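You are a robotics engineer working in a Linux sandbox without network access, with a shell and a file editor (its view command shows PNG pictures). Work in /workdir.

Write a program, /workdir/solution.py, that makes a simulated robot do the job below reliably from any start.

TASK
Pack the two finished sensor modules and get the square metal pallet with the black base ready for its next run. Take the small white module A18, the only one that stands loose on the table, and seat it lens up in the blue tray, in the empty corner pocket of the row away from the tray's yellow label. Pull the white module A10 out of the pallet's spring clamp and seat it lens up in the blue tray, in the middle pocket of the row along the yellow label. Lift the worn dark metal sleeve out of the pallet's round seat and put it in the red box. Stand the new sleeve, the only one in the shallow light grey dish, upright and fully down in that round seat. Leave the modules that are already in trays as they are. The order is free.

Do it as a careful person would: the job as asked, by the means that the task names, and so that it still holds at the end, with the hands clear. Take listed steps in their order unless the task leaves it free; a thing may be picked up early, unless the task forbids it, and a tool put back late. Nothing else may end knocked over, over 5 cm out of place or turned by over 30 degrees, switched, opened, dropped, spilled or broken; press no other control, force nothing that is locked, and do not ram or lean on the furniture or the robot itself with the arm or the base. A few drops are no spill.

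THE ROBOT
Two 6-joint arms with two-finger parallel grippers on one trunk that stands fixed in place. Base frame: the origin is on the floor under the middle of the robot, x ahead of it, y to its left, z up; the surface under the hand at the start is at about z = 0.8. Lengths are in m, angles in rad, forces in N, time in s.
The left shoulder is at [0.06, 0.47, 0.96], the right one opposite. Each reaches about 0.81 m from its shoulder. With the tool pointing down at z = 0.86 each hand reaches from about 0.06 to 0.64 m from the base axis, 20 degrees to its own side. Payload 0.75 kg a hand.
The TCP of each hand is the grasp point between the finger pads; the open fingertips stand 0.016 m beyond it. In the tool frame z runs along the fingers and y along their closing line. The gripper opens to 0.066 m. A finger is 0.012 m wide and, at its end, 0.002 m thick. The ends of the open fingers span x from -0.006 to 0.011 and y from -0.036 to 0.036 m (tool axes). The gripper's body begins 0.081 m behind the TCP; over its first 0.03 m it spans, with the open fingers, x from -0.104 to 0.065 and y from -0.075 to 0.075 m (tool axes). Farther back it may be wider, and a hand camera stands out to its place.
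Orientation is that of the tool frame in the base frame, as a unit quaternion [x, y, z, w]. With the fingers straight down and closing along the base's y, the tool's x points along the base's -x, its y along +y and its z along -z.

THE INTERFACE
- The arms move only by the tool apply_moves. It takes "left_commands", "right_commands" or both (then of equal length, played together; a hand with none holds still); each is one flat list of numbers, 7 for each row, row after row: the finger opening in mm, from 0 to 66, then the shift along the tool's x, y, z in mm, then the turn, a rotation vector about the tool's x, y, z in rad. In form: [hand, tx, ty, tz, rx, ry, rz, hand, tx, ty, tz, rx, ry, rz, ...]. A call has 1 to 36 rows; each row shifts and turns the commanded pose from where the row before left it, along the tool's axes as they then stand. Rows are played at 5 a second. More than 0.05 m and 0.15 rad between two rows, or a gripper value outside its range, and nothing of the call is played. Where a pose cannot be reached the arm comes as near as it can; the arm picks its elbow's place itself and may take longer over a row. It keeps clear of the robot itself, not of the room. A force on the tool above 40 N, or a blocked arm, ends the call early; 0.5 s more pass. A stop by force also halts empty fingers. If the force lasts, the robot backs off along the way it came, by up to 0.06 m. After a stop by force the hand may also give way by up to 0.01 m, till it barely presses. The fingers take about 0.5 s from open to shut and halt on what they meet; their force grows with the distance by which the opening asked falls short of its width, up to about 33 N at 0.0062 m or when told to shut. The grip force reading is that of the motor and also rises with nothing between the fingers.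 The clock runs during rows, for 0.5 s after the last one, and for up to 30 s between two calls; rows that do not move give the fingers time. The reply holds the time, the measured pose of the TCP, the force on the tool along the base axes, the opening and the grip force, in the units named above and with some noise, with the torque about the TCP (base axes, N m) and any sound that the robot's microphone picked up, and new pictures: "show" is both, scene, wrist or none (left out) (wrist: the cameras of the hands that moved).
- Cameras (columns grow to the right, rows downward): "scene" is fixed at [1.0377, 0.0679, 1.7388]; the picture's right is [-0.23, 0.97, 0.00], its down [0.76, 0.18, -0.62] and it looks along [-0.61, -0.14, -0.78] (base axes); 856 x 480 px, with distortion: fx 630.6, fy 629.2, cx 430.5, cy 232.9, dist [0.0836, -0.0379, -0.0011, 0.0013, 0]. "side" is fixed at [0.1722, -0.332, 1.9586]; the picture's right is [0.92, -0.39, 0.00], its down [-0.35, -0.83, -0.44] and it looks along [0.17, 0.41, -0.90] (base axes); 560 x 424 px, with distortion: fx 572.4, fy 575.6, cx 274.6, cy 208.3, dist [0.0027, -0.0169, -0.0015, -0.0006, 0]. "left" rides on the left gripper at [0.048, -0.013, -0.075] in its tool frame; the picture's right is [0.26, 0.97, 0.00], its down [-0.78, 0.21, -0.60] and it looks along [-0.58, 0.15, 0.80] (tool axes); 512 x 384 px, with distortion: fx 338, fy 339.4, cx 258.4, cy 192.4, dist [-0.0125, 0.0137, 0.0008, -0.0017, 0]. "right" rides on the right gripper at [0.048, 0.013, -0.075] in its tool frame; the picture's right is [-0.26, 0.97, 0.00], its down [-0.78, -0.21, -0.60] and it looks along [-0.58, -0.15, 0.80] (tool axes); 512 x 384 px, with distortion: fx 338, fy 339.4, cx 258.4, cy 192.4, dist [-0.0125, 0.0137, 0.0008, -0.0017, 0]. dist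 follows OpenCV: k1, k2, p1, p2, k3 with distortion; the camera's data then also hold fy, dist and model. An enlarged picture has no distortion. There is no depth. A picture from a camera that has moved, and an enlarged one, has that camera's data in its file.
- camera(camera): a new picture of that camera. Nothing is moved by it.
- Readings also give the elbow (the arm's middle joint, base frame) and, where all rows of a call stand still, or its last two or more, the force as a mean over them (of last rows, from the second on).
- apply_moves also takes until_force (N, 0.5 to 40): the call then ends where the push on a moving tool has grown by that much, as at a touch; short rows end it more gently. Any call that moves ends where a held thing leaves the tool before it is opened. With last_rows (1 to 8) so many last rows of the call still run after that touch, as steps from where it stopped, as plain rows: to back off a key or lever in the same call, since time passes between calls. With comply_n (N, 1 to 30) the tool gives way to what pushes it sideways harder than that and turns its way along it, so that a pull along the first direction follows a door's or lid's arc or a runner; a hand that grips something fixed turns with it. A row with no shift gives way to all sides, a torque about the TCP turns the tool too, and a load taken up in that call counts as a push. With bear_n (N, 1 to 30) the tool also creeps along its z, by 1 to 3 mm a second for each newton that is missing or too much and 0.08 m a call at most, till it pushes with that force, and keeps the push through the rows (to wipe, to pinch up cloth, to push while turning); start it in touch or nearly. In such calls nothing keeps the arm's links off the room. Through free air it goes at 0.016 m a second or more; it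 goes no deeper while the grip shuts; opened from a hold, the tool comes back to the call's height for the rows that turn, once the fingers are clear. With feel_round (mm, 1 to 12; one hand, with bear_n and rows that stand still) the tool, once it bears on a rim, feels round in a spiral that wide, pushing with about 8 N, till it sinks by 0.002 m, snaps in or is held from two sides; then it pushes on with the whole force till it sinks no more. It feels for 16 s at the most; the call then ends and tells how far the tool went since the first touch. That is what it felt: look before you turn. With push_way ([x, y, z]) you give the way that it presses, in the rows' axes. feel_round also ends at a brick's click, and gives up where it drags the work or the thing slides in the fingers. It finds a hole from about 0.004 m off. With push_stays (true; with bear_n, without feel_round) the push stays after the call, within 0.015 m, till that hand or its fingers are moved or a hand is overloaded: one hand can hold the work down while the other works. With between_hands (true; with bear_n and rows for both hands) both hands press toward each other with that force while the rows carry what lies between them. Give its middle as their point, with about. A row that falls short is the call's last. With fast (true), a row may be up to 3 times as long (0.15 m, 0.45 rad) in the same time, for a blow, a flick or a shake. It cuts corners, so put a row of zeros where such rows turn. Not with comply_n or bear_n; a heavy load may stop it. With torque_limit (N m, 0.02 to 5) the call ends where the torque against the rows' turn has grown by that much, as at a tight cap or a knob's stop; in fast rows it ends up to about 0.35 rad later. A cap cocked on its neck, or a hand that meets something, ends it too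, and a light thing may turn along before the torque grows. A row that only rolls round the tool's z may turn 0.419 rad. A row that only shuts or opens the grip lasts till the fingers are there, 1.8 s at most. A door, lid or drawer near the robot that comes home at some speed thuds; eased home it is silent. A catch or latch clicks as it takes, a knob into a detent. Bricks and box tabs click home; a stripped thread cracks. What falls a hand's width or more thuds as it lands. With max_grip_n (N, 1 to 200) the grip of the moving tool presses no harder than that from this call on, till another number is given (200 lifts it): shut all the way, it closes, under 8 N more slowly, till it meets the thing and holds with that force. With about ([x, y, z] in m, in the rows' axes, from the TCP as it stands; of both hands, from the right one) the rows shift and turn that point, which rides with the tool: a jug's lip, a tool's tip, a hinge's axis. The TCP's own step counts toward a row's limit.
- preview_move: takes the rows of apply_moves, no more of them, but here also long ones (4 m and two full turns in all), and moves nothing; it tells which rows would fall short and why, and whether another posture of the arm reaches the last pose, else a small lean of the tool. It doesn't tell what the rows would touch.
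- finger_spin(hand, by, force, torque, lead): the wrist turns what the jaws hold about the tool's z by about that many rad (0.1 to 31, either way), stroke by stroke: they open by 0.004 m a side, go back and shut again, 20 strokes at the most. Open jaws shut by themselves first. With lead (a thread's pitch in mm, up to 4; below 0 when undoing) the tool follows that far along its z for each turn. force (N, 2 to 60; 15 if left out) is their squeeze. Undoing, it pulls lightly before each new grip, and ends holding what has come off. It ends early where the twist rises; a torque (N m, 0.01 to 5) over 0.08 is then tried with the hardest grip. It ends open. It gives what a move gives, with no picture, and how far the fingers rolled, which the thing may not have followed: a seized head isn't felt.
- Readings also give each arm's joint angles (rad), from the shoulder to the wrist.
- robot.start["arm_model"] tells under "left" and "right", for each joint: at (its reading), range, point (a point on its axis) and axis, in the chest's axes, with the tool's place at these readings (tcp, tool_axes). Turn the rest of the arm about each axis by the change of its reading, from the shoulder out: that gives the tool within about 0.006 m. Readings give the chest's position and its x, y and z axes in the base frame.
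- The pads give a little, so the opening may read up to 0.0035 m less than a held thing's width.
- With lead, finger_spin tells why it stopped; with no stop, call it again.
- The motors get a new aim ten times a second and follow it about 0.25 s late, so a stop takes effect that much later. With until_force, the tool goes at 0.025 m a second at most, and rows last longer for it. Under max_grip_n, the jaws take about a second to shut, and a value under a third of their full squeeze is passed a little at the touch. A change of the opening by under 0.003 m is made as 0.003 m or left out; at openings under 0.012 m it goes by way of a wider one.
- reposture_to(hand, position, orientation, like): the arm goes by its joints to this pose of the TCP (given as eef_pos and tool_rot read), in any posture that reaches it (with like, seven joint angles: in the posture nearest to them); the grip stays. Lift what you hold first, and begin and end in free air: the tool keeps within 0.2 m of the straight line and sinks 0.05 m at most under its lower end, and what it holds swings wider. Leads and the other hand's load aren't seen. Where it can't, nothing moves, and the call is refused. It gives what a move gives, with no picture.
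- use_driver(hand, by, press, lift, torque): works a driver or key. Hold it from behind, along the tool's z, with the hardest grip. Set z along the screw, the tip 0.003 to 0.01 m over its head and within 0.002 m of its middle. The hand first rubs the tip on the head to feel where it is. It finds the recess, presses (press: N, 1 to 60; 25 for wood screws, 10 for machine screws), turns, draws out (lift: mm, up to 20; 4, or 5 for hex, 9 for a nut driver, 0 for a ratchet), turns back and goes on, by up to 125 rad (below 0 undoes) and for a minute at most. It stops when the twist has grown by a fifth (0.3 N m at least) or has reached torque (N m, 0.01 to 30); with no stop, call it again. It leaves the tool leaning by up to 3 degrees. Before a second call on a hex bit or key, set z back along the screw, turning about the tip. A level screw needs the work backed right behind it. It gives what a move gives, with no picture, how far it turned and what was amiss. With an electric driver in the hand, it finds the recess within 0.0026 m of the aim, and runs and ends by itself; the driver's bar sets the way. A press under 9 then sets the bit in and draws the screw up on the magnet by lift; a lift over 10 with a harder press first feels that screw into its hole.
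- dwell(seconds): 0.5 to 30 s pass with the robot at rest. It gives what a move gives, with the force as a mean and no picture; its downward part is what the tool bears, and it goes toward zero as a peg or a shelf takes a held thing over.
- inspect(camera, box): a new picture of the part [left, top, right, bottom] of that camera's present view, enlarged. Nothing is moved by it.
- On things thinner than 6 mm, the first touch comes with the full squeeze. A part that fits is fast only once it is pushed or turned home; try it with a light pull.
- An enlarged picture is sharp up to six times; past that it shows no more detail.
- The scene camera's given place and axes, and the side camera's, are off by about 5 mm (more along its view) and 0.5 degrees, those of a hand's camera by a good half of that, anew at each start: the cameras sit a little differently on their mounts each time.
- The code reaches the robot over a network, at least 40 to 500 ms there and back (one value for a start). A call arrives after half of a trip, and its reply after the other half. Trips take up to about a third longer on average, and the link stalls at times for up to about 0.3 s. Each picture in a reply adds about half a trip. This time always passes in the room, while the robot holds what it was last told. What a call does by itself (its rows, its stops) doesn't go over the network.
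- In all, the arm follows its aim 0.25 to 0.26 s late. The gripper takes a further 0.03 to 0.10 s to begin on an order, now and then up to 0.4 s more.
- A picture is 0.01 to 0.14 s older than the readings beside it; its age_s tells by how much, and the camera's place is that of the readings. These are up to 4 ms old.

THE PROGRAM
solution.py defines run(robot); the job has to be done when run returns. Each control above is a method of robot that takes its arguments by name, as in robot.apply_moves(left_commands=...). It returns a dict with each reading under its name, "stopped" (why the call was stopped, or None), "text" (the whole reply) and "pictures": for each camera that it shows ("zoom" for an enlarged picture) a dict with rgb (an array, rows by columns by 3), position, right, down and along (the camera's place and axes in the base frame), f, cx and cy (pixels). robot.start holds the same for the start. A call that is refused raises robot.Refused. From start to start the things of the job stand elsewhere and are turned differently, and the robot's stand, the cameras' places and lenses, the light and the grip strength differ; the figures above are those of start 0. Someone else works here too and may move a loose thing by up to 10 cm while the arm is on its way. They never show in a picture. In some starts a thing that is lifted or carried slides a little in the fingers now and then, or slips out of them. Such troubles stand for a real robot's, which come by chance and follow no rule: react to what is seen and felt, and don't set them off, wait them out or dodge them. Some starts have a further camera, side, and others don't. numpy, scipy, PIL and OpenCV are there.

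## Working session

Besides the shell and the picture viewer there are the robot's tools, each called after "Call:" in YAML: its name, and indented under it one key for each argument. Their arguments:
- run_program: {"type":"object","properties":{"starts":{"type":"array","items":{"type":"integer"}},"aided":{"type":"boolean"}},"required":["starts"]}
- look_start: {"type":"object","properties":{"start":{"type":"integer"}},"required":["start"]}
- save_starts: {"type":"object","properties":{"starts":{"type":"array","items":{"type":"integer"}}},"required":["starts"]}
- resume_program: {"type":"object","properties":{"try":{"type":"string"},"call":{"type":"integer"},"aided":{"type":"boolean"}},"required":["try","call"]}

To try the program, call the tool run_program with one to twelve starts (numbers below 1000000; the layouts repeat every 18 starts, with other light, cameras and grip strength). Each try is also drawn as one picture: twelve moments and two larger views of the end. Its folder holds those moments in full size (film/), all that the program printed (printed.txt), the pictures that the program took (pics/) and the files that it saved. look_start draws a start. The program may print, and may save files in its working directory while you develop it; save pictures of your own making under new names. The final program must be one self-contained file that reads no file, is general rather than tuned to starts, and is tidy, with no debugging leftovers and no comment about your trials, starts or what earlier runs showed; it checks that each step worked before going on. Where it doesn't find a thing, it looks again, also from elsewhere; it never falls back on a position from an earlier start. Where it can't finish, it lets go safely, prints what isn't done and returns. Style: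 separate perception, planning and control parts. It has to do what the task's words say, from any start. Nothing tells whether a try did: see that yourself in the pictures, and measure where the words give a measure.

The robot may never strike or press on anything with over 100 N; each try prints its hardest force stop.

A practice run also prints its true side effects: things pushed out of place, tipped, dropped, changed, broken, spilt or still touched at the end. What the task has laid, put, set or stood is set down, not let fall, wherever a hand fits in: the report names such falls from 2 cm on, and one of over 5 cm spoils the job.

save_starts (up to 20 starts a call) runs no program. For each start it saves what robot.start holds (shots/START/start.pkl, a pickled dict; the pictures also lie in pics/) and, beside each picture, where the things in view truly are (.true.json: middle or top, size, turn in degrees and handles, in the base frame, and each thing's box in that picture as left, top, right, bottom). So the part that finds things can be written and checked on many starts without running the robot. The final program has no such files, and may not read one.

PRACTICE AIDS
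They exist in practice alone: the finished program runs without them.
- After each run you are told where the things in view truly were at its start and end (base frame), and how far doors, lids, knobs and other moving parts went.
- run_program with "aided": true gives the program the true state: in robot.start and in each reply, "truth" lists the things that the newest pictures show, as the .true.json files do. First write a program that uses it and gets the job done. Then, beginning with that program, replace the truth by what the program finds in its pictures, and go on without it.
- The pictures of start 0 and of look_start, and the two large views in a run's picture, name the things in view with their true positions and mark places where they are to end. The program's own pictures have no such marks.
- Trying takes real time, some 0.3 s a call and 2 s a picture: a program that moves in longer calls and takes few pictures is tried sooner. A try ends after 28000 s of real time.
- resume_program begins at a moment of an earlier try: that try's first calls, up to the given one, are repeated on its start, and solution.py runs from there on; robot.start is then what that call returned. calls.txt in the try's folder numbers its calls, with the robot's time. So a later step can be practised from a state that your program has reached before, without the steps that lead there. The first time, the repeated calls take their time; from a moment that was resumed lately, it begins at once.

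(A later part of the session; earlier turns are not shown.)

Call:
run_program:
  starts: [20,21,24]
  aided: true

```text
start 20: the program ran to its end; ended at 912 s after 262 calls; force stops 0; side effects: none; picture: runs/035_start20/film.png
truly, at the start (base frame, m): sensor module middle [0.517, -0.031, 0.814], turned 176.0 degrees; blue module tray back right pocket top [0.369, -0.124, 0.805], turned -90.0 degrees; sensor module middle [0.302, 0.126, 0.872], turned -90.0 degrees; blue module tray front middle pocket top [0.315, -0.07, 0.805], turned -90.0 degrees; worn lens sleeve middle [0.353, 0.142, 0.858], turned -90.0 degrees; red reject box middle [0.418, 0.42, 0.817], turned 123.0 degrees; lens sleeve middle [0.527, 0.185, 0.815], turned -90.0 degrees; round pallet seat top [0.353, 0.142, 0.847], turned -90.0 degrees; sensor module middle [0.369, -0.016, 0.819], turned -90.0 degrees; nest jaw middle [0.312, 0.095, 0.852], slid to 0.0004 (shut 0.0, open 0.006); blue module tray middle [0.342, -0.07, 0.807], turned -90.0 degrees; workpiece pallet middle [0.332, 0.13, 0.835], turned -90.0 degrees; pressure knob middle [0.585, 0.37, 0.866], turned to 0.0 degrees (shut -90.0, open 45.0); sleeve dish middle [0.527, 0.185, 0.808], turned -86.0 degrees; sensor module middle [0.583, -0.267, 0.819], turned -88.0 degrees; air valve lever middle [0.585, 0.471, 0.865], turned to 0.0 degrees (shut 0.0, open 90.0)
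truly, at the end (base frame, m): sensor module middle [0.51, -0.031, 0.814], turned 89.0 degrees; blue module tray back right pocket top [0.369, -0.124, 0.805], turned -90.0 degrees; sensor module middle [0.302, 0.126, 0.872], turned -90.0 degrees; blue module tray front middle pocket top [0.315, -0.07, 0.805], turned -90.0 degrees; worn lens sleeve middle [0.353, 0.142, 0.858], turned -90.0 degrees; red reject box middle [0.418, 0.42, 0.817], turned 123.0 degrees; lens sleeve middle [0.527, 0.185, 0.815], turned -90.0 degrees; round pallet seat top [0.353, 0.142, 0.847], turned -90.0 degrees; sensor module middle [0.369, -0.016, 0.819], turned -90.0 degrees; sleeve dish middle [0.527, 0.185, 0.808], turned -86.0 degrees; hex key middle [0.632, 0.17, 0.802], turned -78.0 degrees; blue module tray middle [0.342, -0.07, 0.807], turned -90.0 degrees; nest jaw middle [0.312, 0.095, 0.852], slid to 0.0004 (shut 0.0, open 0.006); workpiece pallet middle [0.332, 0.13, 0.835], turned -90.0 degrees; sensor module middle [0.529, -0.269, 0.819], turned -88.0 degrees; sensor module middle [0.583, -0.267, 0.819], turned -88.0 degrees
truly, parts that move: nest jaw slides from 0 (shut) to 6 (open) mm: 0.4 at the start, 0.4 to 0.4 on the way, 0.4 at the end; pressure knob turns from -90 (shut) to 45 (open) degrees: 0 at the start, 0 to 0 on the way, 0 at the end; air valve lever turns from 0 (shut) to 90 (open) degrees: 0 at the start, 0 to 0 on the way, 0 at the end; trim dial turns from -90 (shut) to 90 (open) degrees: 0 at the start, 0 to 0 on the way, 0 at the end; store button slides from 0 (shut) to 3 (open) mm: -0 at the start, -0 to -0 on the way, -0 at the end
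the fingers did not close on A18
A18 is not where it was

start 21: the program ran to its end; ended at 690 s after 245 calls; force stops 0; side effects: none; picture: runs/035_start21/film.png
truly, at the start (base frame, m): sensor module middle [0.484, -0.002, 0.814], turned 19.0 degrees; blue module tray back right pocket top [0.327, -0.124, 0.805], turned -90.0 degrees; sensor module middle [0.26, 0.126, 0.872], turned -90.0 degrees; blue module tray front middle pocket top [0.273, -0.07, 0.805], turned -90.0 degrees; worn lens sleeve middle [0.311, 0.142, 0.858], turned -90.0 degrees; red reject box middle [0.317, 0.416, 0.817], turned 7.0 degrees; lens sleeve middle [0.485, 0.185, 0.815], turned -90.0 degrees; round pallet seat top [0.311, 0.142, 0.847], turned -90.0 degrees; sensor module middle [0.327, -0.016, 0.819], turned -90.0 degrees; nest jaw middle [0.27, 0.095, 0.852], slid to 0.0004 (shut 0.0, open 0.006); blue module tray middle [0.3, -0.07, 0.807], turned -90.0 degrees; workpiece pallet middle [0.29, 0.13, 0.835], turned -90.0 degrees; sleeve dish middle [0.485, 0.185, 0.808], turned -86.0 degrees; sensor module middle [0.487, -0.269, 0.819], turned -88.0 degrees; hex key middle [0.59, 0.17, 0.802], turned -78.0 degrees; sensor module middle [0.541, -0.267, 0.819], turned -88.0 degrees
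truly, at the end (base frame, m): sensor module middle [0.484, 0.003, 0.814], turned -75.0 degrees; blue module tray back right pocket top [0.327, -0.124, 0.805], turned -90.0 degrees; sensor module middle [0.26, 0.126, 0.872], turned -90.0 degrees; blue module tray front middle pocket top [0.273, -0.07, 0.805], turned -90.0 degrees; worn lens sleeve middle [0.311, 0.142, 0.858], turned -90.0 degrees; red reject box middle [0.317, 0.416, 0.817], turned 7.0 degrees; lens sleeve middle [0.485, 0.185, 0.815], turned -90.0 degrees; round pallet seat top [0.311, 0.142, 0.847], turned -90.0 degrees; sleeve dish middle [0.485, 0.185, 0.808], turned -86.0 degrees; sensor module middle [0.327, -0.016, 0.819], turned -90.0 degrees; hex key middle [0.59, 0.17, 0.802], turned -78.0 degrees; workpiece pallet middle [0.29, 0.13, 0.835], turned -90.0 degrees; nest jaw middle [0.27, 0.095, 0.852], slid to 0.0004 (shut 0.0, open 0.006); blue module tray middle [0.3, -0.07, 0.807], turned -90.0 degrees; sensor module middle [0.487, -0.269, 0.819], turned -88.0 degrees; sensor module middle [0.541, -0.267, 0.819], turned -88.0 degrees
truly, parts that move: nest jaw slides from 0 (shut) to 6 (open) mm: 0.4 at the start, 0.4 to 0.4 on the way, 0.4 at the end; pressure knob turns from -90 (shut) to 45 (open) degrees: 0 at the start, 0 to 0 on the way, 0 at the end; air valve lever turns from 0 (shut) to 90 (open) degrees: 0 at the start, 0 to 0 on the way, 0 at the end; trim dial turns from -90 (shut) to 90 (open) degrees: 0 at the start, 0 to 0 on the way, 0 at the end; store button slides from 0 (shut) to 3 (open) mm: -0 at the start, -0 to -0 on the way, -0 at the end
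A18 is not where it was
the left hand is held back

start 24: the program ran to its end; ended at 788 s after 248 calls; force stops 0; side effects: none; picture: runs/035_start24/film.png
truly, at the start (base frame, m): sensor module middle [0.493, -0.086, 0.814], turned 79.0 degrees; blue module tray back right pocket top [0.348, -0.074, 0.805], turned -90.0 degrees; sensor module middle [0.281, 0.176, 0.872], turned -90.0 degrees; blue module tray front middle pocket top [0.294, -0.02, 0.805], turned -90.0 degrees; worn lens sleeve middle [0.332, 0.192, 0.858], turned -90.0 degrees; red reject box middle [0.363, 0.466, 0.817], turned 84.0 degrees; lens sleeve middle [0.506, 0.235, 0.815], turned -90.0 degrees; round pallet seat top [0.332, 0.192, 0.847], turned -90.0 degrees; return button middle [0.544, -0.602, 0.855], slid to -0.0 (shut 0.0, open 0.003); feed button middle [0.544, -0.655, 0.855], slid to -0.0 (shut 0.0, open 0.003); emergency stop button middle [0.56, -0.722, 0.881], slid to 0.0 (shut 0.0, open 0.007); test button middle [0.542, -0.505, 0.843], slid to -0.0 (shut 0.0, open 0.003); pressure knob middle [0.585, 0.42, 0.866], turned to 0.0 degrees (shut -90.0, open 45.0); nest switch middle [0.595, -0.6, 0.861], turned to 0.0 degrees (shut 0.0, open 90.0); air valve lever middle [0.585, 0.521, 0.865], turned to 0.0 degrees (shut 0.0, open 90.0); sleeve dish middle [0.506, 0.235, 0.808], turned -86.0 degrees
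truly, at the end (base frame, m): sensor module middle [0.492, -0.075, 0.814], turned -63.0 degrees; blue module tray back right pocket top [0.348, -0.074, 0.805], turned -90.0 degrees; sensor module middle [0.281, 0.176, 0.872], turned -90.0 degrees; blue module tray front middle pocket top [0.294, -0.02, 0.805], turned -90.0 degrees; worn lens sleeve middle [0.332, 0.192, 0.858], turned -90.0 degrees; red reject box middle [0.363, 0.466, 0.817], turned 84.0 degrees; lens sleeve middle [0.506, 0.235, 0.815], turned -90.0 degrees; round pallet seat top [0.332, 0.192, 0.847], turned -90.0 degrees; sensor module middle [0.508, -0.219, 0.819], turned -89.0 degrees; sensor module middle [0.348, 0.034, 0.819], turned -90.0 degrees; blue module tray middle [0.321, -0.02, 0.807], turned -90.0 degrees; sensor module middle [0.562, -0.217, 0.819], turned -89.0 degrees; sensor module middle [0.509, -0.273, 0.819], turned -89.0 degrees; black module tray middle [0.536, -0.272, 0.807], turned -89.0 degrees; sensor module middle [0.51, -0.327, 0.819], turned -89.0 degrees; nest jaw middle [0.291, 0.145, 0.852], slid to 0.0004 (shut 0.0, open 0.006)
truly, parts that move: return button slides from 0 (shut) to 3 (open) mm: -0 at the start, -0 to -0 on the way, -0 at the end; feed button slides from 0 (shut) to 3 (open) mm: -0 at the start, -0 to -0 on the way, -0 at the end; emergency stop button slides from 0 (shut) to 7 (open) mm: 0 at the start, 0 to 0 on the way, 0 at the end; test button slides from 0 (shut) to 3 (open) mm: -0 at the start, -0 to -0 on the way, -0 at the end; pressure knob turns from -90 (shut) to 45 (open) degrees: 0 at the start, 0 to 0 on the way, 0 at the end; nest switch turns from 0 (shut) to 90 (open) degrees: 0 at the start, 0 to 0 on the way, 0 at the end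; air valve lever turns from 0 (shut) to 90 (open) degrees: 0 at the start, 0 to 0 on the way, 0 at the end; main switch turns from 0 (shut) to 90 (open) degrees: 90 at the start, 90 to 90 on the way, 90 at the end
A18 is not where it was
A18 is not where it was
the right arm did not get there (out of reach)
A18 is not where it was
the fingers did not close on A18
```

```bash
cd /workdir && grep -h "RES F" runs/035_start*/log.txt | cut -d' ' -f3- | awk '{a=$4<0?-$4:$4; print $2, a, $0}' | sort -n -k1,1 -k2,2 | cut -d' ' -f5-
```

```text
angle 20 over 9 tilt 35 open 8.8 moved 1 turn -6 tip 1 lift 1 end 0 ok
angle 20 over 9 tilt 40 open 8.8 moved 0 turn -5 tip 1 lift 1 end 0 ok
angle -30 over 9 tilt -40 open 8.9 moved 0 turn 3 tip 1 lift 1 end 0 ok
angle -30 over 9 tilt 40 open 9.0 moved 1 turn 3 tip 0 lift 0 end 0 ok
angle -30 over 9 tilt 40 open 9.0 moved 1 turn 3 tip 0 lift 1 end 0 ok
angle 30 over 9 tilt 35 open 8.9 moved 2 turn -15 tip 1 lift 1 end 0 ok
angle 30 over 9 tilt 35 open 9.3 moved 2 turn -18 tip 0 lift 0 end 0 ok
angle 30 over 9 tilt 40 open 8.9 moved 1 turn -13 tip 0 lift 1 end 0 ok
angle 30 over 9 tilt 45 open 9.0 moved 2 turn -16 tip 1 lift 1 end 0 ok
angle 40 over 9 tilt 35 open 8.8 moved 10 turn -7 tip 0 lift 0 end 0 ok
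angle 40 over 9 tilt 40 open 8.8 moved 2 turn -22 tip 0 lift 1 end 0 ok
angle 40 over 9 tilt 40 open 9.0 moved 2 turn -1 tip 0 lift 0 end 0 ok
angle -50 over 9 tilt -40 open 9.5 moved 1 turn 30 tip 1 lift 0 end 0 ok
angle -50 over 9 tilt 50 open 8.8 moved 1 turn 24 tip 0 lift 1 end 0 ok
angle 50 over 9 tilt -35 open 8.6 moved 2 turn -34 tip 0 lift 0 end 0 ok
angle 50 over 9 tilt -40 open 8.6 moved 4 turn -41 tip 1 lift 0 end 0 ok
angle 50 over 9 tilt -40 open 9.2 moved 1 turn -37 tip 0 lift 0 end 0 ok
angle 50 over 9 tilt 35 open 9.2 moved 3 turn -30 tip 0 lift 0 end 0 ok
angle 50 over 9 tilt 35 open 9.2 moved 3 turn -34 tip 1 lift 1 end 0 A18 is not where it was
angle -60 over 9 tilt -45 open 9.5 moved 3 turn 43 tip 0 lift 0 end 0 ok
angle -60 over 9 tilt 40 open 12.4 moved 1 turn 3 tip 0 lift 0 end 2 the right arm did not get there (out of reach)
angle 60 over 9 tilt 35 open 1.8 moved 15 turn -69 tip 1 lift - end 1 the fingers did not close on A18
angle 70 over 9 tilt -40 open 13.6 moved 1 turn 2 tip 0 lift 1 end 0 ok
angle 70 over 9 tilt 35 open 9.0 moved 3 turn -24 tip 0 lift 0 end 0 ok
angle -140 over 9 tilt -40 open 8.9 moved 0 turn -15 tip 0 lift 0 end 0 ok
angle -140 over 9 tilt -40 open 8.9 moved 2 turn -16 tip 0 lift 1 end 0 ok
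angle -140 over 9 tilt -40 open 8.9 moved 3 turn -19 tip 0 lift 0 end 0 ok
angle -140 over 9 tilt -45 open 9.3 moved 1 turn -22 tip 1 lift 1 end 0 ok
angle -140 over 9 tilt -50 open 8.6 moved 2 turn -25 tip 1 lift 0 end 0 ok
angle -140 over 9 tilt 35 open 9.2 moved 1 turn -17 tip 1 lift 1 end 0 ok
angle 140 over 9 tilt -35 open 8.9 moved 0 turn 8 tip 0 lift 0 end 0 ok
angle 140 over 9 tilt -35 open 8.9 moved 1 turn 19 tip 1 lift 1 end 0 ok
angle 140 over 9 tilt -35 open 9.3 moved 1 turn 4 tip 1 lift 0 end 0 ok
angle 140 over 9 tilt -35 open 9.5 moved 1 turn 3 tip 0 lift 0 end 0 ok
angle 140 over 9 tilt 35 open 0.0 moved 0 turn 0 tip 0 lift - end 0 the fingers did not close on A18
angle 140 over 9 tilt 35 open 8.8 moved 2 turn 11 tip 0 lift 0 end 0 ok
angle 140 over 9 tilt 35 open 9.3 moved 1 turn -1 tip 0 lift 1 end 0 ok
```

```bash
cd /workdir && ls && wc -l src/*.py && cat build.sh && cat src/p5_world.py
```

```text
build.sh
dev
final_run032.py
pics
runs
shots
solution.py
src
src_run030
src_run032
start0
tab.py
v
   144 src/p1_geometry.py
   105 src/p2_shape.py
   231 src/p3a_models.py
    66 src/p3b_kinematics.py
   385 src/p4_perception.py
   358 src/p5_world.py
   456 src/p6_planning.py
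   287 src/p7_control.py
   376 src/p8_job.py
  2408 total
#!/bin/sh
# ./build.sh -> final solution.py ; ./build.sh dev [faults] -> with logging hooks
cd /workdir
if [ "$1" = dev ]; then cat src/p*.py dev/hooks.py > solution.py; else cat src/p*.py > solution.py; fi
if [ -n "$2" ]; then echo "_FAULT = '$2'.split()" >> solution.py; cat dev/faults.py >> solution.py; fi
python3 -c "import ast;ast.parse(open('solution.py').read())"


class Belief:
    """A Kalman filter over named poses and vectors.

    `ties` are dicts {name: matrix}, which give some error as a sum over the errors of the named values.
    """

    def __init__(self):
        self.values, self.spans, self.covariance = {}, {}, np.zeros((0, 0))

    def __getitem__(self, name):
        return self.values[name]

    def _matrix(self, ties, rows):
        H = np.zeros((rows, len(self.covariance)))
        for name, matrix in ties.items():
            H[:, self.spans[name]] = matrix
        return H

    def set(self, name, value, covariance, ties=None):
        size = len(covariance)
        if name not in self.spans:
            self.spans[name] = slice(len(self.covariance), len(self.covariance) + size)
            self.covariance = np.pad(self.covariance, (0, size))
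        span, H = self.spans[name], self._matrix(ties or {}, size)
        shared = H @ self.covariance
        self.covariance[span], self.covariance[:, span] = shared, shared.T
        self.covariance[span, span] = shared @ H.T + covariance
        self.values[name] = value

    def loosen(self, covariance, effects):
        """Allows for an unseen change, which moves each named value by its matrix in `effects`."""
        G = self._matrix({name: matrix.T for name, matrix in effects.items()}, len(covariance)).T
        self.covariance += G @ covariance @ G.T

    def covariance_of(self, ties):
        H = self._matrix(ties, 6)
        return H @ self.covariance @ H.T

    def learn(self, ties, before, step, after):
        """Takes in that the tied error, so far of covariance `before`, is `step` with covariance `after`."""
        gain = self.covariance @ self._matrix(ties, 6).T @ np.linalg.inv(before)
        self.covariance -= gain @ (before - after) @ gain.T
        self.covariance = (self.covariance + self.covariance.T) / 2
        change = gain @ step
        for name, value in self.values.items():
            part = change[self.spans[name]]
            self.values[name] = value @ twist(part) if value.ndim == 2 else value + part


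def resting(T, shift, turn, sink=0.2 * MM, lean=0.15 * DEG):
    """Covariance, in a thing's axes, of its pose on a level surface."""
    A = adjoint(pose(rotation=T[:3, :3].T))
    return A @ spread((shift, shift, sink), (lean, lean, turn)) @ A.T


class Hand:
    """What is known of one arm: its last reading, its camera's mount and what it holds."""

    def __init__(self, side, start):
        self.side = side
        self.joints, self.opening = read_joints(side, start), start[side + "_opening"]
        self.mount = self.given_mount = inverse(forward(side, self.joints)) @ View(start["pictures"][side]).pose
        self.mount_score = 0.2
        self.held = self.hold = self.sight = self.width = None
        self.palm = palm_solids(side)


class World:
    """Where the things and the hands truly are, as far as the pictures tell.

    The error of each arm is modelled as six joint offsets and a shift of its shoulder.
    """

    SEEN, CLEAR = 0.2, 0.3
    ARM_ERROR = np.diag(np.r_[np.array([1.0, 1.0, 1.5, 3.0, 3.0, 3.0]) * DEG, np.full(3, 4 * MM)] ** 2)

    def __init__(self, start):
        self.belief = Belief()
        self.kinds, self.hosts, self.rests, self.lost = {}, {}, {}, {}
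        self.missed, self.clutter = [], Clutter()
        self.hands = {side: Hand(side, start) for side in SIDES}
        self.given = {name: View(start["pictures"][name]).pose for name in ("scene", "side")
                      if name in start["pictures"]}
        for side in SIDES:
            self.forget(side)
        for name, T in self.given.items():
            self.belief.set(name, T, spread((5 * MM, 5 * MM, 8 * MM), 0.5 * DEG))
        for side in SIDES:
            self.calibrate(View(start["pictures"][side], side))

    def __getitem__(self, name):
        hand = self.holder(name)
        return self.tool(hand.side) @ hand.hold if hand else self.belief[name]

    def __contains__(self, name):
        return name in self.kinds

    # ---- the arms

    def frames(self, side, q=None):
        """True poses of upper arm, forearm and tool at these readings."""
        error = self.belief[side]
        return pose(error[6:]) @ links(side, (self.hands[side].joints if q is None else q) + error[:6])

    def tool(self, side, q=None):
        return self.frames(side, q)[2]

    def joints_for(self, side, T):
        """The readings at which the tool truly has these poses."""
        error = self.belief[side]
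        return joints_for(side, pose(-error[6:]) @ T) - error[:6]

    def take_reading(self, reply):
        for side, hand in self.hands.items():
            joints = read_joints(side, reply)
            way = np.abs(joints - hand.joints)
            if way.max() > 0.002:
                drift = np.r_[0.0008 + 0.01 * way + 0.003 * way[:5].max(), np.full(3, 0.0002 + 0.002 * way.max())]
                self.belief.loosen(np.diag(drift ** 2), {side: np.eye(9)})
            hand.joints, hand.opening = joints, reply[side + "_opening"]

    def forget(self, side):
        self.belief.set(side, np.zeros(9), self.ARM_ERROR)

    def distrust(self, side):
        self.belief.loosen(self.ARM_ERROR / 12, {side: np.eye(9)})

    def arm_solids(self, side):
        hand, (upper, fore, tool) = self.hands[side], self.frames(side)
        return [solid.moved(tool) for solid in hand.palm + finger_solids(hand.opening)] + [
            Solid.box((-35, 85), (-50, 50), (-60, 330)).moved(upper),
            Solid.box((-30, 30), (-45, 45), (-30, 320)).moved(fore)]

    # ---- the things

    def holder(self, name):
        return next((hand for hand in self.hands.values() if hand.held == name), None)

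    def lying_about(self):
        return [name for name in self.kinds if not self.holder(name)]

    def hulls(self, but=None):
        return [solid.moved(self[name]) for name in self.lying_about() if name != but
                for solid in self.kinds[name].hull]

    def enter(self, name, kind, T, covariance, host=None):
        """Notes a thing; one that rests on a host shares the host's error."""
        ties = {host: adjoint(inverse(T) @ self[host])} if host else None
        self.kinds[name], self.hosts[name] = kind, host
        self.belief.set(name, T, covariance, ties)
        for guest, (guest_kind, stance) in self.lost.pop(name, {}).items():
            self.enter(guest, guest_kind, T @ stance, resting(stance, 1.5 * MM, 3 * DEG), name)

    def ground(self, point):
        """The thing that would bear what stands at a point, or None for the table."""
        for host in FLOORS:
            if host in self:
                if (np.abs(apply(inverse(self[host]), point)) < self.kinds[host].corners.max(axis=0))[:2].all():
                    return host
        return None

    def note_rest(self, name):
        host = self.hosts[name]
        self.rests[name] = host, inverse(self[host]) @ self[name] if host else self[name]

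    def guests(self, host):
        return [name for name in self.lying_about() if self.hosts[name] == host]

    def unsettle(self, name, shift, turn):
        """Allows for a thing having slid and turned on its ground, with all that rests on it."""
        effects = {other: adjoint(inverse(self[other]) @ self[name]) for other in [name] + self.guests(name)}
        self.belief.loosen(resting(self[name], shift, turn), effects)

    def lose(self, name):
        """Takes a thing off the map, with what rests on it; its last pose is kept."""
        hand = self.holder(name)
        if hand:
            self.belief.values[name], hand.held = self[name], None
        else:
            self.note_rest(name)
        self.lost[name] = {guest: (self.kinds.pop(guest), inverse(self[name]) @ self[guest])
                           for guest in self.guests(name)}
        self.missed.append((name, self[name][:2, 3]))
        self.kinds.pop(name)

    def proof(self, name, T):
        """The evidence that a small thing needs to count as found at T; more where it was missed again and again."""
        times = sum(other == name and np.linalg.norm(T[:2, 3] - place) < 0.015 for other, place in self.missed)
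        return SMALL[name].proof + 0.08 * max(times - 1, 0)

    # ---- the cameras

    def view(self, camera, picture):
        view = View(picture, camera)
        self.aim(view)
        return view

    def aim(self, view, but=None):
        """Gives the view its camera's pose as now believed, and the bodies in its way."""
        hand = self.hands.get(view.camera)
        if hand:
            tool = self.tool(hand.side)
            view.pose = tool @ hand.mount
            view.screens = [solid.moved(tool) for solid in finger_solids(hand.opening)]
        else:
            view.pose = self.belief[view.camera]
            view.screens = [solid for side in SIDES for solid in self.arm_solids(side)]
        for name, kind in self.kinds.items():
            if name != but:
                view.screens += [solid.moved(self[name]) for solid in kind.shape.solids]

    def camera_ties(self, camera, T, q=None):
        """How the camera's error seems to move a thing at T."""
        if camera in self.given:
            return {camera: -adjoint(inverse(T) @ self.belief[camera])}
        q = self.hands[camera].joints if q is None else q
        tool = self.tool(camera, q)
        J = np.c_[jacobian(camera, q + self.belief[camera][:6]), np.vstack([tool[:3, :3].T, np.zeros((3, 3))])]
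        return {camera: -adjoint(inverse(T) @ tool) @ J}

    def try_pose(self, view, kind, T, covariance, ties=None):
        """Fits a thing that may be at T, without believing it yet."""
        ties = {**self.camera_ties(view.camera, T), **(ties or {})}
        blur = spread(0.15 * MM + 0.002 * kind.radius, (1 * MM / kind.radius + 0.01) * 0.1)
        prior = Fit(T, self.belief.covariance_of(ties) + covariance + blur)
        return prior, locate(view, kind.shape, prior), ties

    def observe(self, view, name, least=SEEN, within=np.inf):
        """Looks for a known thing near its believed pose, and learns from it; whether it is seen."""
        self.aim(view, but=name)
        prior, fit, ties = self.try_pose(view, self.kinds[name], self[name], 0, {name: np.eye(6)})
        if not self.kinds[name].period:
            fit.pose = fit.pose @ standing(0, 0, -difference(prior.pose, fit.pose)[5], 0)
        step = difference(prior.pose, fit.pose)
        if fit.score < least or fit.count < 25 or np.linalg.norm(step[:3]) > within:
            return False
        self.belief.learn(ties, prior.covariance, step, fit.covariance)
        seen = inverse(view.pose) @ fit.pose
        self.aim(view, but=name)
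        if np.linalg.norm(step[:3]) > 4 * MM:
            rest = difference(inverse(view.pose) @ self[name], seen)
            self.belief.learn(ties, prior.covariance, rest, prior.covariance)
        return True

    def observe_widely(self, view, name):
        """Looks farther out for a thing, as if it had been nudged or the arm's error had changed."""
        kept = self.belief.covariance.copy()
        self.distrust(view.camera)
        self.unsettle(name, 4 * MM, 6 * DEG)
        seen = self.observe(view, name, least=self.CLEAR, within=0.015)
        if not seen:
            self.belief.covariance = kept
        return seen

    def doubt(self, side, q, name):
        """How far off a thing may be from where the hand, at these joint readings, would expect it."""
        ties = {**self.camera_ties(side, self[name], q), name: np.eye(6)}
        return math.sqrt(np.linalg.eigvalsh(self.belief.covariance_of(ties)[:3, :3]).max())

    def in_sight(self, view, name):
        """The share of a thing's edges that the view should show."""
        self.aim(view, but=name)
        return Outline(view, self.kinds[name].shape, self[name], most=100).share

    def calibrate(self, view):
        """Finds how the camera sits on its hand, from the outlines of the empty fingers."""
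        hand = self.hands[view.camera]
        view.pose, view.screens = hand.given_mount, []
        A = adjoint(view.pose)
        fit = locate(view, finger_shape(hand.opening), Fit(np.eye(4), A @ spread(3 * MM, 0.3 * DEG) @ A.T))
        if fit.score > hand.mount_score:
            hand.mount, hand.mount_score = inverse(fit.pose) @ view.pose, fit.score
        self.aim(view)
        return fit

    def take_hold(self, view, name):
        """Notes that the hand has closed on a thing, and how that looks from its camera."""
        self.note_rest(name)
        self._note_hold(view, name, self[name])

    def _note_hold(self, view, name, T):
        hand = self.hands[view.camera]
        self.aim(view, but=name)
        hand.sight, hand.width = as_seen(view, self.kinds[name].shape, T), hand.opening
        hand.held, hand.hold, self.hosts[name] = name, inverse(self.tool(hand.side)) @ T, None

    def _feel(self, ties, axis, shift):
        """Takes in that a touch has shown the tied error's shift along one axis."""
        before = self.belief.covariance_of(ties) + spread(0.5 * MM, 0.1 * DEG)
        gain = before[axis] / (before[axis, axis] + (0.3 * MM) ** 2)
        self.belief.learn(ties, before, gain * shift, before - np.outer(gain, before[axis]))

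    def touch(self, side, level):
        """Learns the arm's error in height from what it holds having met the ground at this level."""
        T = pose(self[self.hands[side].held][:3, 3])
        self._feel(self.camera_ties(side, T), 2, T[2, 3] - level)

    def centre(self, side, name, T):
        """Learns from fingers that have shut on a thing that it is centred, as with the tool at T in its frame."""
        between = self[name] @ T @ pose(TIP)
        ties = {**self.camera_ties(side, between), name: adjoint(inverse(between) @ self[name])}
        self._feel(ties, 1, -(inverse(self.tool(side)) @ between)[1, 3])

    def let_go(self, view, host, level):
        """Notes how a thing has settled as the fingers opened: upright on a level, or otherwise."""
        hand = self.hands[view.camera]
        name, T = hand.held, self[hand.held]
        self.aim(view, but=name)
        upright = levelled(T, level)
        settled = locate(view, hand.sight, Fit(upright, resting(upright, MM, 2 * DEG, 0.6 * MM, 0.7 * DEG)))
        askew = locate(view, hand.sight, Fit(T, spread(2.5 * MM, 7 * DEG)))
        hand.held = None
        if settled.evidence > askew.evidence - 0.15:
            T = levelled(settled.pose, level)
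            self.enter(name, self.kinds[name], T, resting(T, 0.7 * MM, DEG), host)
        else:
            self.enter(name, self.kinds[name], askew.pose, spread(MM, 3 * DEG), host)

    def observe_held(self, view, in_touch):
        """Follows the held thing where the view clearly shows that it has slid down or swung in the fingers.

        A sleeve, which is held by its middle, hardly swings unless it touches something.
        """
        hand = self.hands[view.camera]
        self.aim(view, but=hand.held)
        A = adjoint(inverse(hand.hold) @ pose(TIP))

        def fit(covariance):
            return locate(view, hand.sight, Fit(self[hand.held], A @ covariance @ A.T))

        is_module = self.kinds[hand.held] is MODULE
        down = np.r_[self.tool(hand.side)[2, :3] * (3 * MM, 0, 3 * MM), 0, 0, 0]
        swing = (8 if is_module else 4 if in_touch else 1.5) * DEG
        play = spread((0.7 * MM, 0.3 * MM, 0.7 * MM), (DEG, swing, DEG)) + np.outer(down, down)
        still, slid = fit(spread(0.15 * MM, 0.3 * DEG)), fit(play)
        if is_module and max(still.evidence, slid.evidence) < self.CLEAR:
            slid = fit(5 * play)
        if max(still.evidence, slid.evidence) < self.SEEN or hand.opening < hand.width - 5 * MM:
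            self._find_in_hand(view)
        elif slid.evidence > max(still.evidence + (0.12 if in_touch else 0.035), self.CLEAR):
            hand.hold = inverse(self.tool(hand.side)) @ slid.pose

    def _find_in_hand(self, view):
        """Finds the held thing anew. A module may have slid so far that the fingers have shut on its lens tube."""
        hand = self.hands[view.camera]
        kind, tool = self.kinds[hand.held], self.tool(hand.side)
        by_tube = kind is MODULE and hand.opening < 17 * MM
        off_centre = apply(hand.hold, np.array([LENS, 0, 20] if by_tube else [0, 0, 10]) * MM)[1]
        T = shifted(self[hand.held], -off_centre * tool[:3, 1])
        A = adjoint(inverse(T) @ tool @ pose(TIP))
        play = A @ spread((2 * MM, 2 * MM if by_tube else 0.4 * MM, 2 * MM), 4 * DEG) @ A.T
        drops = (8, 12, 16) if hand.opening < hand.width - 5 * MM else (0, 4)
        fit = max((locate(view, kind.shape, Fit(shifted(T, -drop * MM * EZ), play)) for drop in drops),
                  key=lambda fit: fit.evidence)
        if fit.evidence > self.SEEN:
            self._note_hold(view, hand.held, fit.pose)
```

```bash
cd /workdir && cat src/p7_control.py
```

```text
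# ======================================================================== control

class Play:
    """Learns how far short of their commands the soft joints of an arm come to rest.

    A Kalman filter over: the error of the commanded pose as it is kept track of (6), the sag of each
    joint (6), its friction against the way it went (6), and how the shoulder's two grow with the reach.
    """

    def __init__(self, side):
        self.side = side
        self.state = np.r_[np.zeros(6), (0, -5, -1, 0, 0, 0), (1.5, 17, 6, 1.5, 2.5, 2), -20, 25] * 1e-3
        spread = np.r_[np.zeros(6), (1, 6, 4, 1.5, 3, 1.5), (0.7, 4, 2, 0.7, 1, 1), 25, 20] * 1e-3
        self.covariance = np.diag(spread) ** 2

    def lose_track(self, q, shift, turn):
        A = adjoint(forward(self.side, q))
        self.covariance[:6], self.covariance[:, :6] = 0, 0
        self.covariance[:6, :6] = A @ spread(shift, turn) @ A.T

    def _terms(self, q, ways):
        reach = np.linalg.norm((apply(forward(self.side, q), -HAND * EZ) - SHOULDER[self.side])[:2])
        return np.c_[np.eye(6), np.diag(ways), np.outer(np.eye(6)[1], (reach - 0.4) * np.array([1, ways[1]]))]

    def command_for(self, q, ways):
        return q + self._terms(q, ways) @ self.state[6:]

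    def learn(self, q, miss, ways, travel):
        """Takes in how far the joints missed; gives the correction of the commanded pose."""
        drift = (0.15 + min(travel, 1)) * np.array([0.5, 2.5, 1.5, 0.5, 1, 0.5]) * 1e-3
        self.covariance += np.diag(np.r_[np.zeros(6), drift, drift, 0, 0] ** 2)
        to_joints = np.linalg.inv(jacobian(self.side, q))
        H = np.c_[-to_joints @ adjoint(inverse(forward(self.side, q))), self._terms(q, ways)]
        noise = to_joints @ spread(0.4 * MM, 0.003) @ to_joints.T
        moving = np.array([0.7, 2, 1.5, 1, 1, 1]) * 1e-3 * (1 + 3 * min(travel, 0.7))
        noise += np.diag(np.where(ways, moving, self.state[12:18] + 0.002) ** 2)
        gain = self.covariance @ H.T @ np.linalg.inv(H @ self.covariance @ H.T + noise)
        self.covariance -= gain @ H @ self.covariance
        self.state += gain @ miss
        self.state[12:18] = np.maximum(self.state[12:18], 0)
        correction, self.state[:6] = twist(self.state[:6]), 0
        return correction


class Arm:
    """Drives one arm to wanted joint readings."""

    WIDEST, MOST_ROWS = 0.066, 36

    def __init__(self, robot, world, side):
        self.robot, self.world, self.side, self.hand = robot, world, side, world.hands[side]
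        self.command, self.opening = self.hand.joints.copy(), self.WIDEST
        self.play = Play(side)
        self.play.lose_track(self.command, 8 * MM, 0.025)

    def _rows(self, commands):
        """Rows that lead through these joint commands, each with the command that it ends on."""
        rows, last = [], self.command
        for command in commands:
            whole = difference(forward(self.side, last), forward(self.side, command))
            count = 1 + int(max(np.linalg.norm(whole[:3]) / 0.045, np.linalg.norm(whole[3:]) / 0.135))
            stops = np.linspace(last, command, count + 1)
            poses = forward(self.side, stops)
            for A, B, stop in zip(poses, poses[1:], stops[1:]):
                step = difference(A, B)
                rows.append(([self.opening / MM, *(step[:3] / MM), *step[3:]], stop))
            last = command
        return rows

    def _play(self, commands, show):
        rows = self._rows(commands)
        while rows:
            batch, rows = rows[:self.MOST_ROWS], rows[self.MOST_ROWS:]
            numbers = [float(number) for row, _ in batch for number in row]
            try:
                reply = self.robot.apply_moves(**{self.side + "_commands": numbers},
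                                               show="wrist" if show and not rows else "none")
            except self.robot.Refused as refusal:
                raise Trouble(f"a move was refused ({refusal})") from refusal
            self.world.take_reading(reply)
            self.command = batch[-1][1]
            if reply["stopped"] or "out of reach" in reply["text"]:
                self.command = self.hand.joints.copy()
                self.play.lose_track(self.command, 5 * MM, 0.015)
                raise Trouble(f"the {self.side} arm did not get there ({reply['stopped'] or 'out of reach'})")
        return self.world.view(self.side, reply["pictures"][self.side]) if show else None

    def follow(self, path, show=True, free=True):
        """Goes through the joint readings of the path, a row for each; gives the hand's view at the end."""
        start = last = self.hand.joints
        commands, ways = [], np.zeros(6)
        for q in path:
            moved = np.abs(q - last) > 0.0008
            ways, last = np.where(moved, np.sign(q - last), ways), np.where(moved, q, last)
            commands.append(self.play.command_for(last, ways))
        view = self._play(commands + commands[-1:] * 5 + [self.play.command_for(last, 0.3 * ways)], show)
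        if free:
            correction = self.play.learn(last, last - self.hand.joints, ways, np.abs(last - start).max())
            self.command = joints_for(self.side, correction @ forward(self.side, self.command))
        return view

    def glide(self, *poses, pace=10 * MM, show=True, free=True):
        """Takes the tool along straight lines to where it truly is at these poses."""
        path = []
        for start, end in zip((self.world.tool(self.side),) + poses, poses):
            step = difference(start, end)
            count = 1 + int(max(np.linalg.norm(step[:3]) / pace, np.linalg.norm(step[3:]) / 0.06))
            shares = np.sin(np.arange(1, count + 1) / count * math.pi / 2)
            path += [start @ twist(share * step) for share in shares] + [end] * 2 * (end is not poses[-1])
        path = self.world.joints_for(self.side, np.array(path))
        if not within_limits(path).all():
            raise Trouble(f"the {self.side} arm cannot reach that far")
        return self.follow(path, show, free)

    def travel(self, corners, show=True):
        """Goes by straight stretches of its joints, easing in and out of each."""
        path = []
        for a, b in zip(corners, corners[1:]):
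            tips = forward(self.side, np.linspace(a, b, 6))[:, :3, 3]
            length = np.linalg.norm(np.diff(tips, axis=0), axis=1).sum()
            count = 2 + int(max(length / 0.025, np.linalg.norm(b - a) / 0.09))
            shares = np.arange(1, count + 1) / count
            path.extend(a + np.outer(shares - 0.1 * np.sin(2 * math.pi * shares), b - a))
        return self.follow(path, show)

    def grip(self, opening, show=False):
        self.opening = min(opening, self.WIDEST)
        return self._play([self.command] * 2, show)


class Scout:
    """Takes pictures, and finds the things in them."""

    AREA = (0.2, 0.78), (-0.5, 0.58)

    def __init__(self, robot, world):
        self.robot, self.world = robot, world

    def look(self, camera):
        return self.world.view(camera, self.robot.camera(camera=camera)["pictures"][camera])

    def close_up(self, view, points):
        """An enlarged picture of the part of a view that holds the points; None if it does not hold them."""
        pixels, depth = view.project(points)
        middle = (pixels.min(axis=0) + pixels.max(axis=0)) / 2
        if depth.min() < 0.02 or not view.inside(middle, -10):
            return None
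        size = view.size * np.clip(((np.ptp(pixels, axis=0) + 24) / view.size).max(), 1 / 6, 1)
        corner = np.clip(middle - size / 2, 0, view.size - size)
        reply = self.robot.inspect(camera=view.camera, box=[int(n) for n in (*corner, *(corner + size))])
        return self.world.view(view.camera, reply["pictures"]["zoom"])

    def study(self, view, but=None):
        """Learns from the large things that a view shows well."""
        world = self.world
        shares = {name: world.in_sight(view, name) for name in LARGE if name in world and name != but}
        for name in sorted(shares, key=shares.get, reverse=True):
            if shares[name] > 0.35:
                world.unsettle(name, 0.5 * MM, 0.3 * DEG)
                world.observe(view, name, least=World.CLEAR)

    def misses(self, view, name, share):
        """Whether a close look does not show a thing, though that share of it should be in sight."""
        world = self.world
        close = self.close_up(view, apply(world[name], world.kinds[name].corners))
        world.unsettle(name, 0.5 * MM, 0.5 * DEG)
        return close is not None and world.in_sight(close, name) > share and not world.observe(close, name)

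    def find_host(self, view, name):
        world, kind = self.world, HOSTS[name]
        area = [(at - 0.12, at + 0.12) for at in world[name][:2, 3]] if name in world.lost else self.AREA
        world.aim(view)
        for fit in search(view, kind, *area)[:4]:
            if fit.evidence < 0.1 or not has_colours(view, kind.shape, fit.pose):
                continue
            T = levelled(fit.pose)
            close = self.close_up(view, apply(T, kind.corners)) or view
            _, seen, _ = world.try_pose(close, kind, T, resting(T, 4 * MM, 4 * DEG))
            if seen.evidence > kind.proof:
                world.enter(name, kind, T, resting(T, 0.015, 5 * DEG))
                world.observe(close, name, least=0.1)
                return True
        return False

    def find_post(self, views):
        """Much else has long plain edges too, so every view has a say on each guess at the post."""
        world, best = self.world, (0.2, None)
        for view in views:
            for guess in search(view, POST, *self.AREA)[:3]:
                for flip in (0, math.pi):
                    T = levelled(guess.pose) @ standing(0, 0, flip, 0)
                    fits = [world.try_pose(other, POST, T, resting(T, 4 * MM, 2 * DEG))[1] for other in views]
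                    support = np.mean([fit.evidence for fit in fits])
                    if support > best[0]:
                        best = support, levelled(max(fits, key=lambda fit: fit.evidence).pose)
            if best[0] > 0.48:
                break
        if best[1] is not None:
            world.enter("post", POST, best[1], resting(best[1], 5 * MM, 2 * DEG))
            for view in views:
                world.observe(view, "post", least=World.CLEAR)

    def find_at(self, view, name, host, stance):
        """Looks whether a small thing stands at a given place, or lies askew there."""
        world, kind = self.world, SMALL[name]
        T = world[host] @ stance if host else stance
        close = self.close_up(view, apply(T, 1.3 * kind.corners))
        if close is None or world.ground(T[:3, 3]) != host:
            return False
        ties = {host: adjoint(inverse(stance))} if host else {name: np.eye(6)}
        leeways = resting(T, 2 * MM, 5 * DEG), spread(3 * MM, 10 * DEG)
        standing_fit, askew = (world.try_pose(close, kind, T, leeway, ties)[1] for leeway in leeways)
        is_askew = askew.evidence - 0.12 > standing_fit.evidence
        if max(standing_fit.evidence, askew.evidence - 0.12) < world.proof(name, T):
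            return False
        if is_askew and np.linalg.norm(difference(T, askew.pose)[:3]) > 8 * MM:
            return False
        world.enter(name, kind, askew.pose if is_askew else T, leeways[is_askew], host)
        world.observe(close, name)
        return True

    def find_around(self, view, name, around, reach, host=None):
        """Looks closely for a small thing within reach of a point, on a host or on the table."""
        world, kind, level = self.world, SMALL[name], TABLE + FLOORS[host]
        spans = np.add.outer(around[:2], (-reach, reach))
        close = self.close_up(view, np.array(list(itertools.product(*(spans + (-0.02, 0.02)), (level, level + 0.03)))))
        if close is None:
            return False
        others = [world[other][:2, 3] for other in world.lying_about() if other not in LARGE]
        for fit in search(close, kind, *spans, level, count=6):
            T = levelled(fit.pose, level)
            if (fit.evidence > world.proof(name, T) and fit.share > 0.45 and world.ground(T[:3, 3]) == host
                    and all(np.linalg.norm(T[:2, 3] - other) > 0.012 for other in others)):
                world.enter(name, kind, T, resting(T, 0.01, 5 * DEG), host)
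                world.observe(close, name)
                return True
        return False

    def find_loose(self, view, name):
        """Looks for a small thing at the dark spots on the open table, preferring those near where it was."""
        self.world.aim(view)
        spots, strengths = dark_spots(view, *self.AREA)
        if not len(spots):
            return False
        bare = bare_around(view, bare_table(view), spots)
        merits = np.minimum(strengths, 0.6) * bare ** 2
        if name in self.world.lost:
            distances = np.linalg.norm(spots - self.world[name][:2, 3], axis=1)
            merits /= 1 + (distances / 0.12) ** 4
            bare *= (distances < 0.15) | (name == "A18")
        return any(bare[index] > 0.4 and self.find_around(view, name, spots[index], 0.018)
                   for index in np.argsort(-merits)[:7])

    def find(self, view, name):
        """Looks for a thing in a view: where it last stood, on the things near there, then on the open table."""
        world = self.world
        if name in HOSTS:
            return self.find_host(view, name)
        if name in world.rests and self.find_at(view, name, *world.rests[name]):
            return True
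        hosts = ["dish"] if name == "new" else []
        if name in world.lost:
            hosts = [host for host in HOSTS if host in world
                     and np.linalg.norm((world[host] - world[name])[:2, 3]) < world.kinds[host].radius + 0.05]
        return (any(self.find_around(view, name, world[host][:3, 3], 0.7 * world.kinds[host].radius, host)
                    for host in hosts if host in world)
                or (name == "A18" or name in world.lost) and self.find_loose(view, name))

    def find_in_pockets(self, view):
        """Which of the tray's pockets the view shows filled (True) or empty (False)."""
        world, found = self.world, {}
        close = self.close_up(view, apply(world["tray"], TRAY.corners))
        if close is None or not world.observe(close, "tray", least=0.25):
            return found
        for pocket, stance in POCKETS.items():
            world.aim(close, but=pocket)
            poses = [world["tray"] @ stance @ standing(0, 0, turn, 0) for turn in (0, math.pi)]
            fit = max((locate(close, MODULE.shape, Fit(T, resting(T, MM, 2 * DEG))) for T in poses),
                      key=lambda fit: fit.evidence)
            if fit.share > 0.5 and fit.count > 60:
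                found[pocket] = fit.score > 0.25
                if found[pocket]:
                    T = min(poses, key=lambda T: np.linalg.norm(difference(T, fit.pose)))
                    world.enter(pocket, MODULE, T, resting(T, MM, 2 * DEG), "tray")
        return found
```

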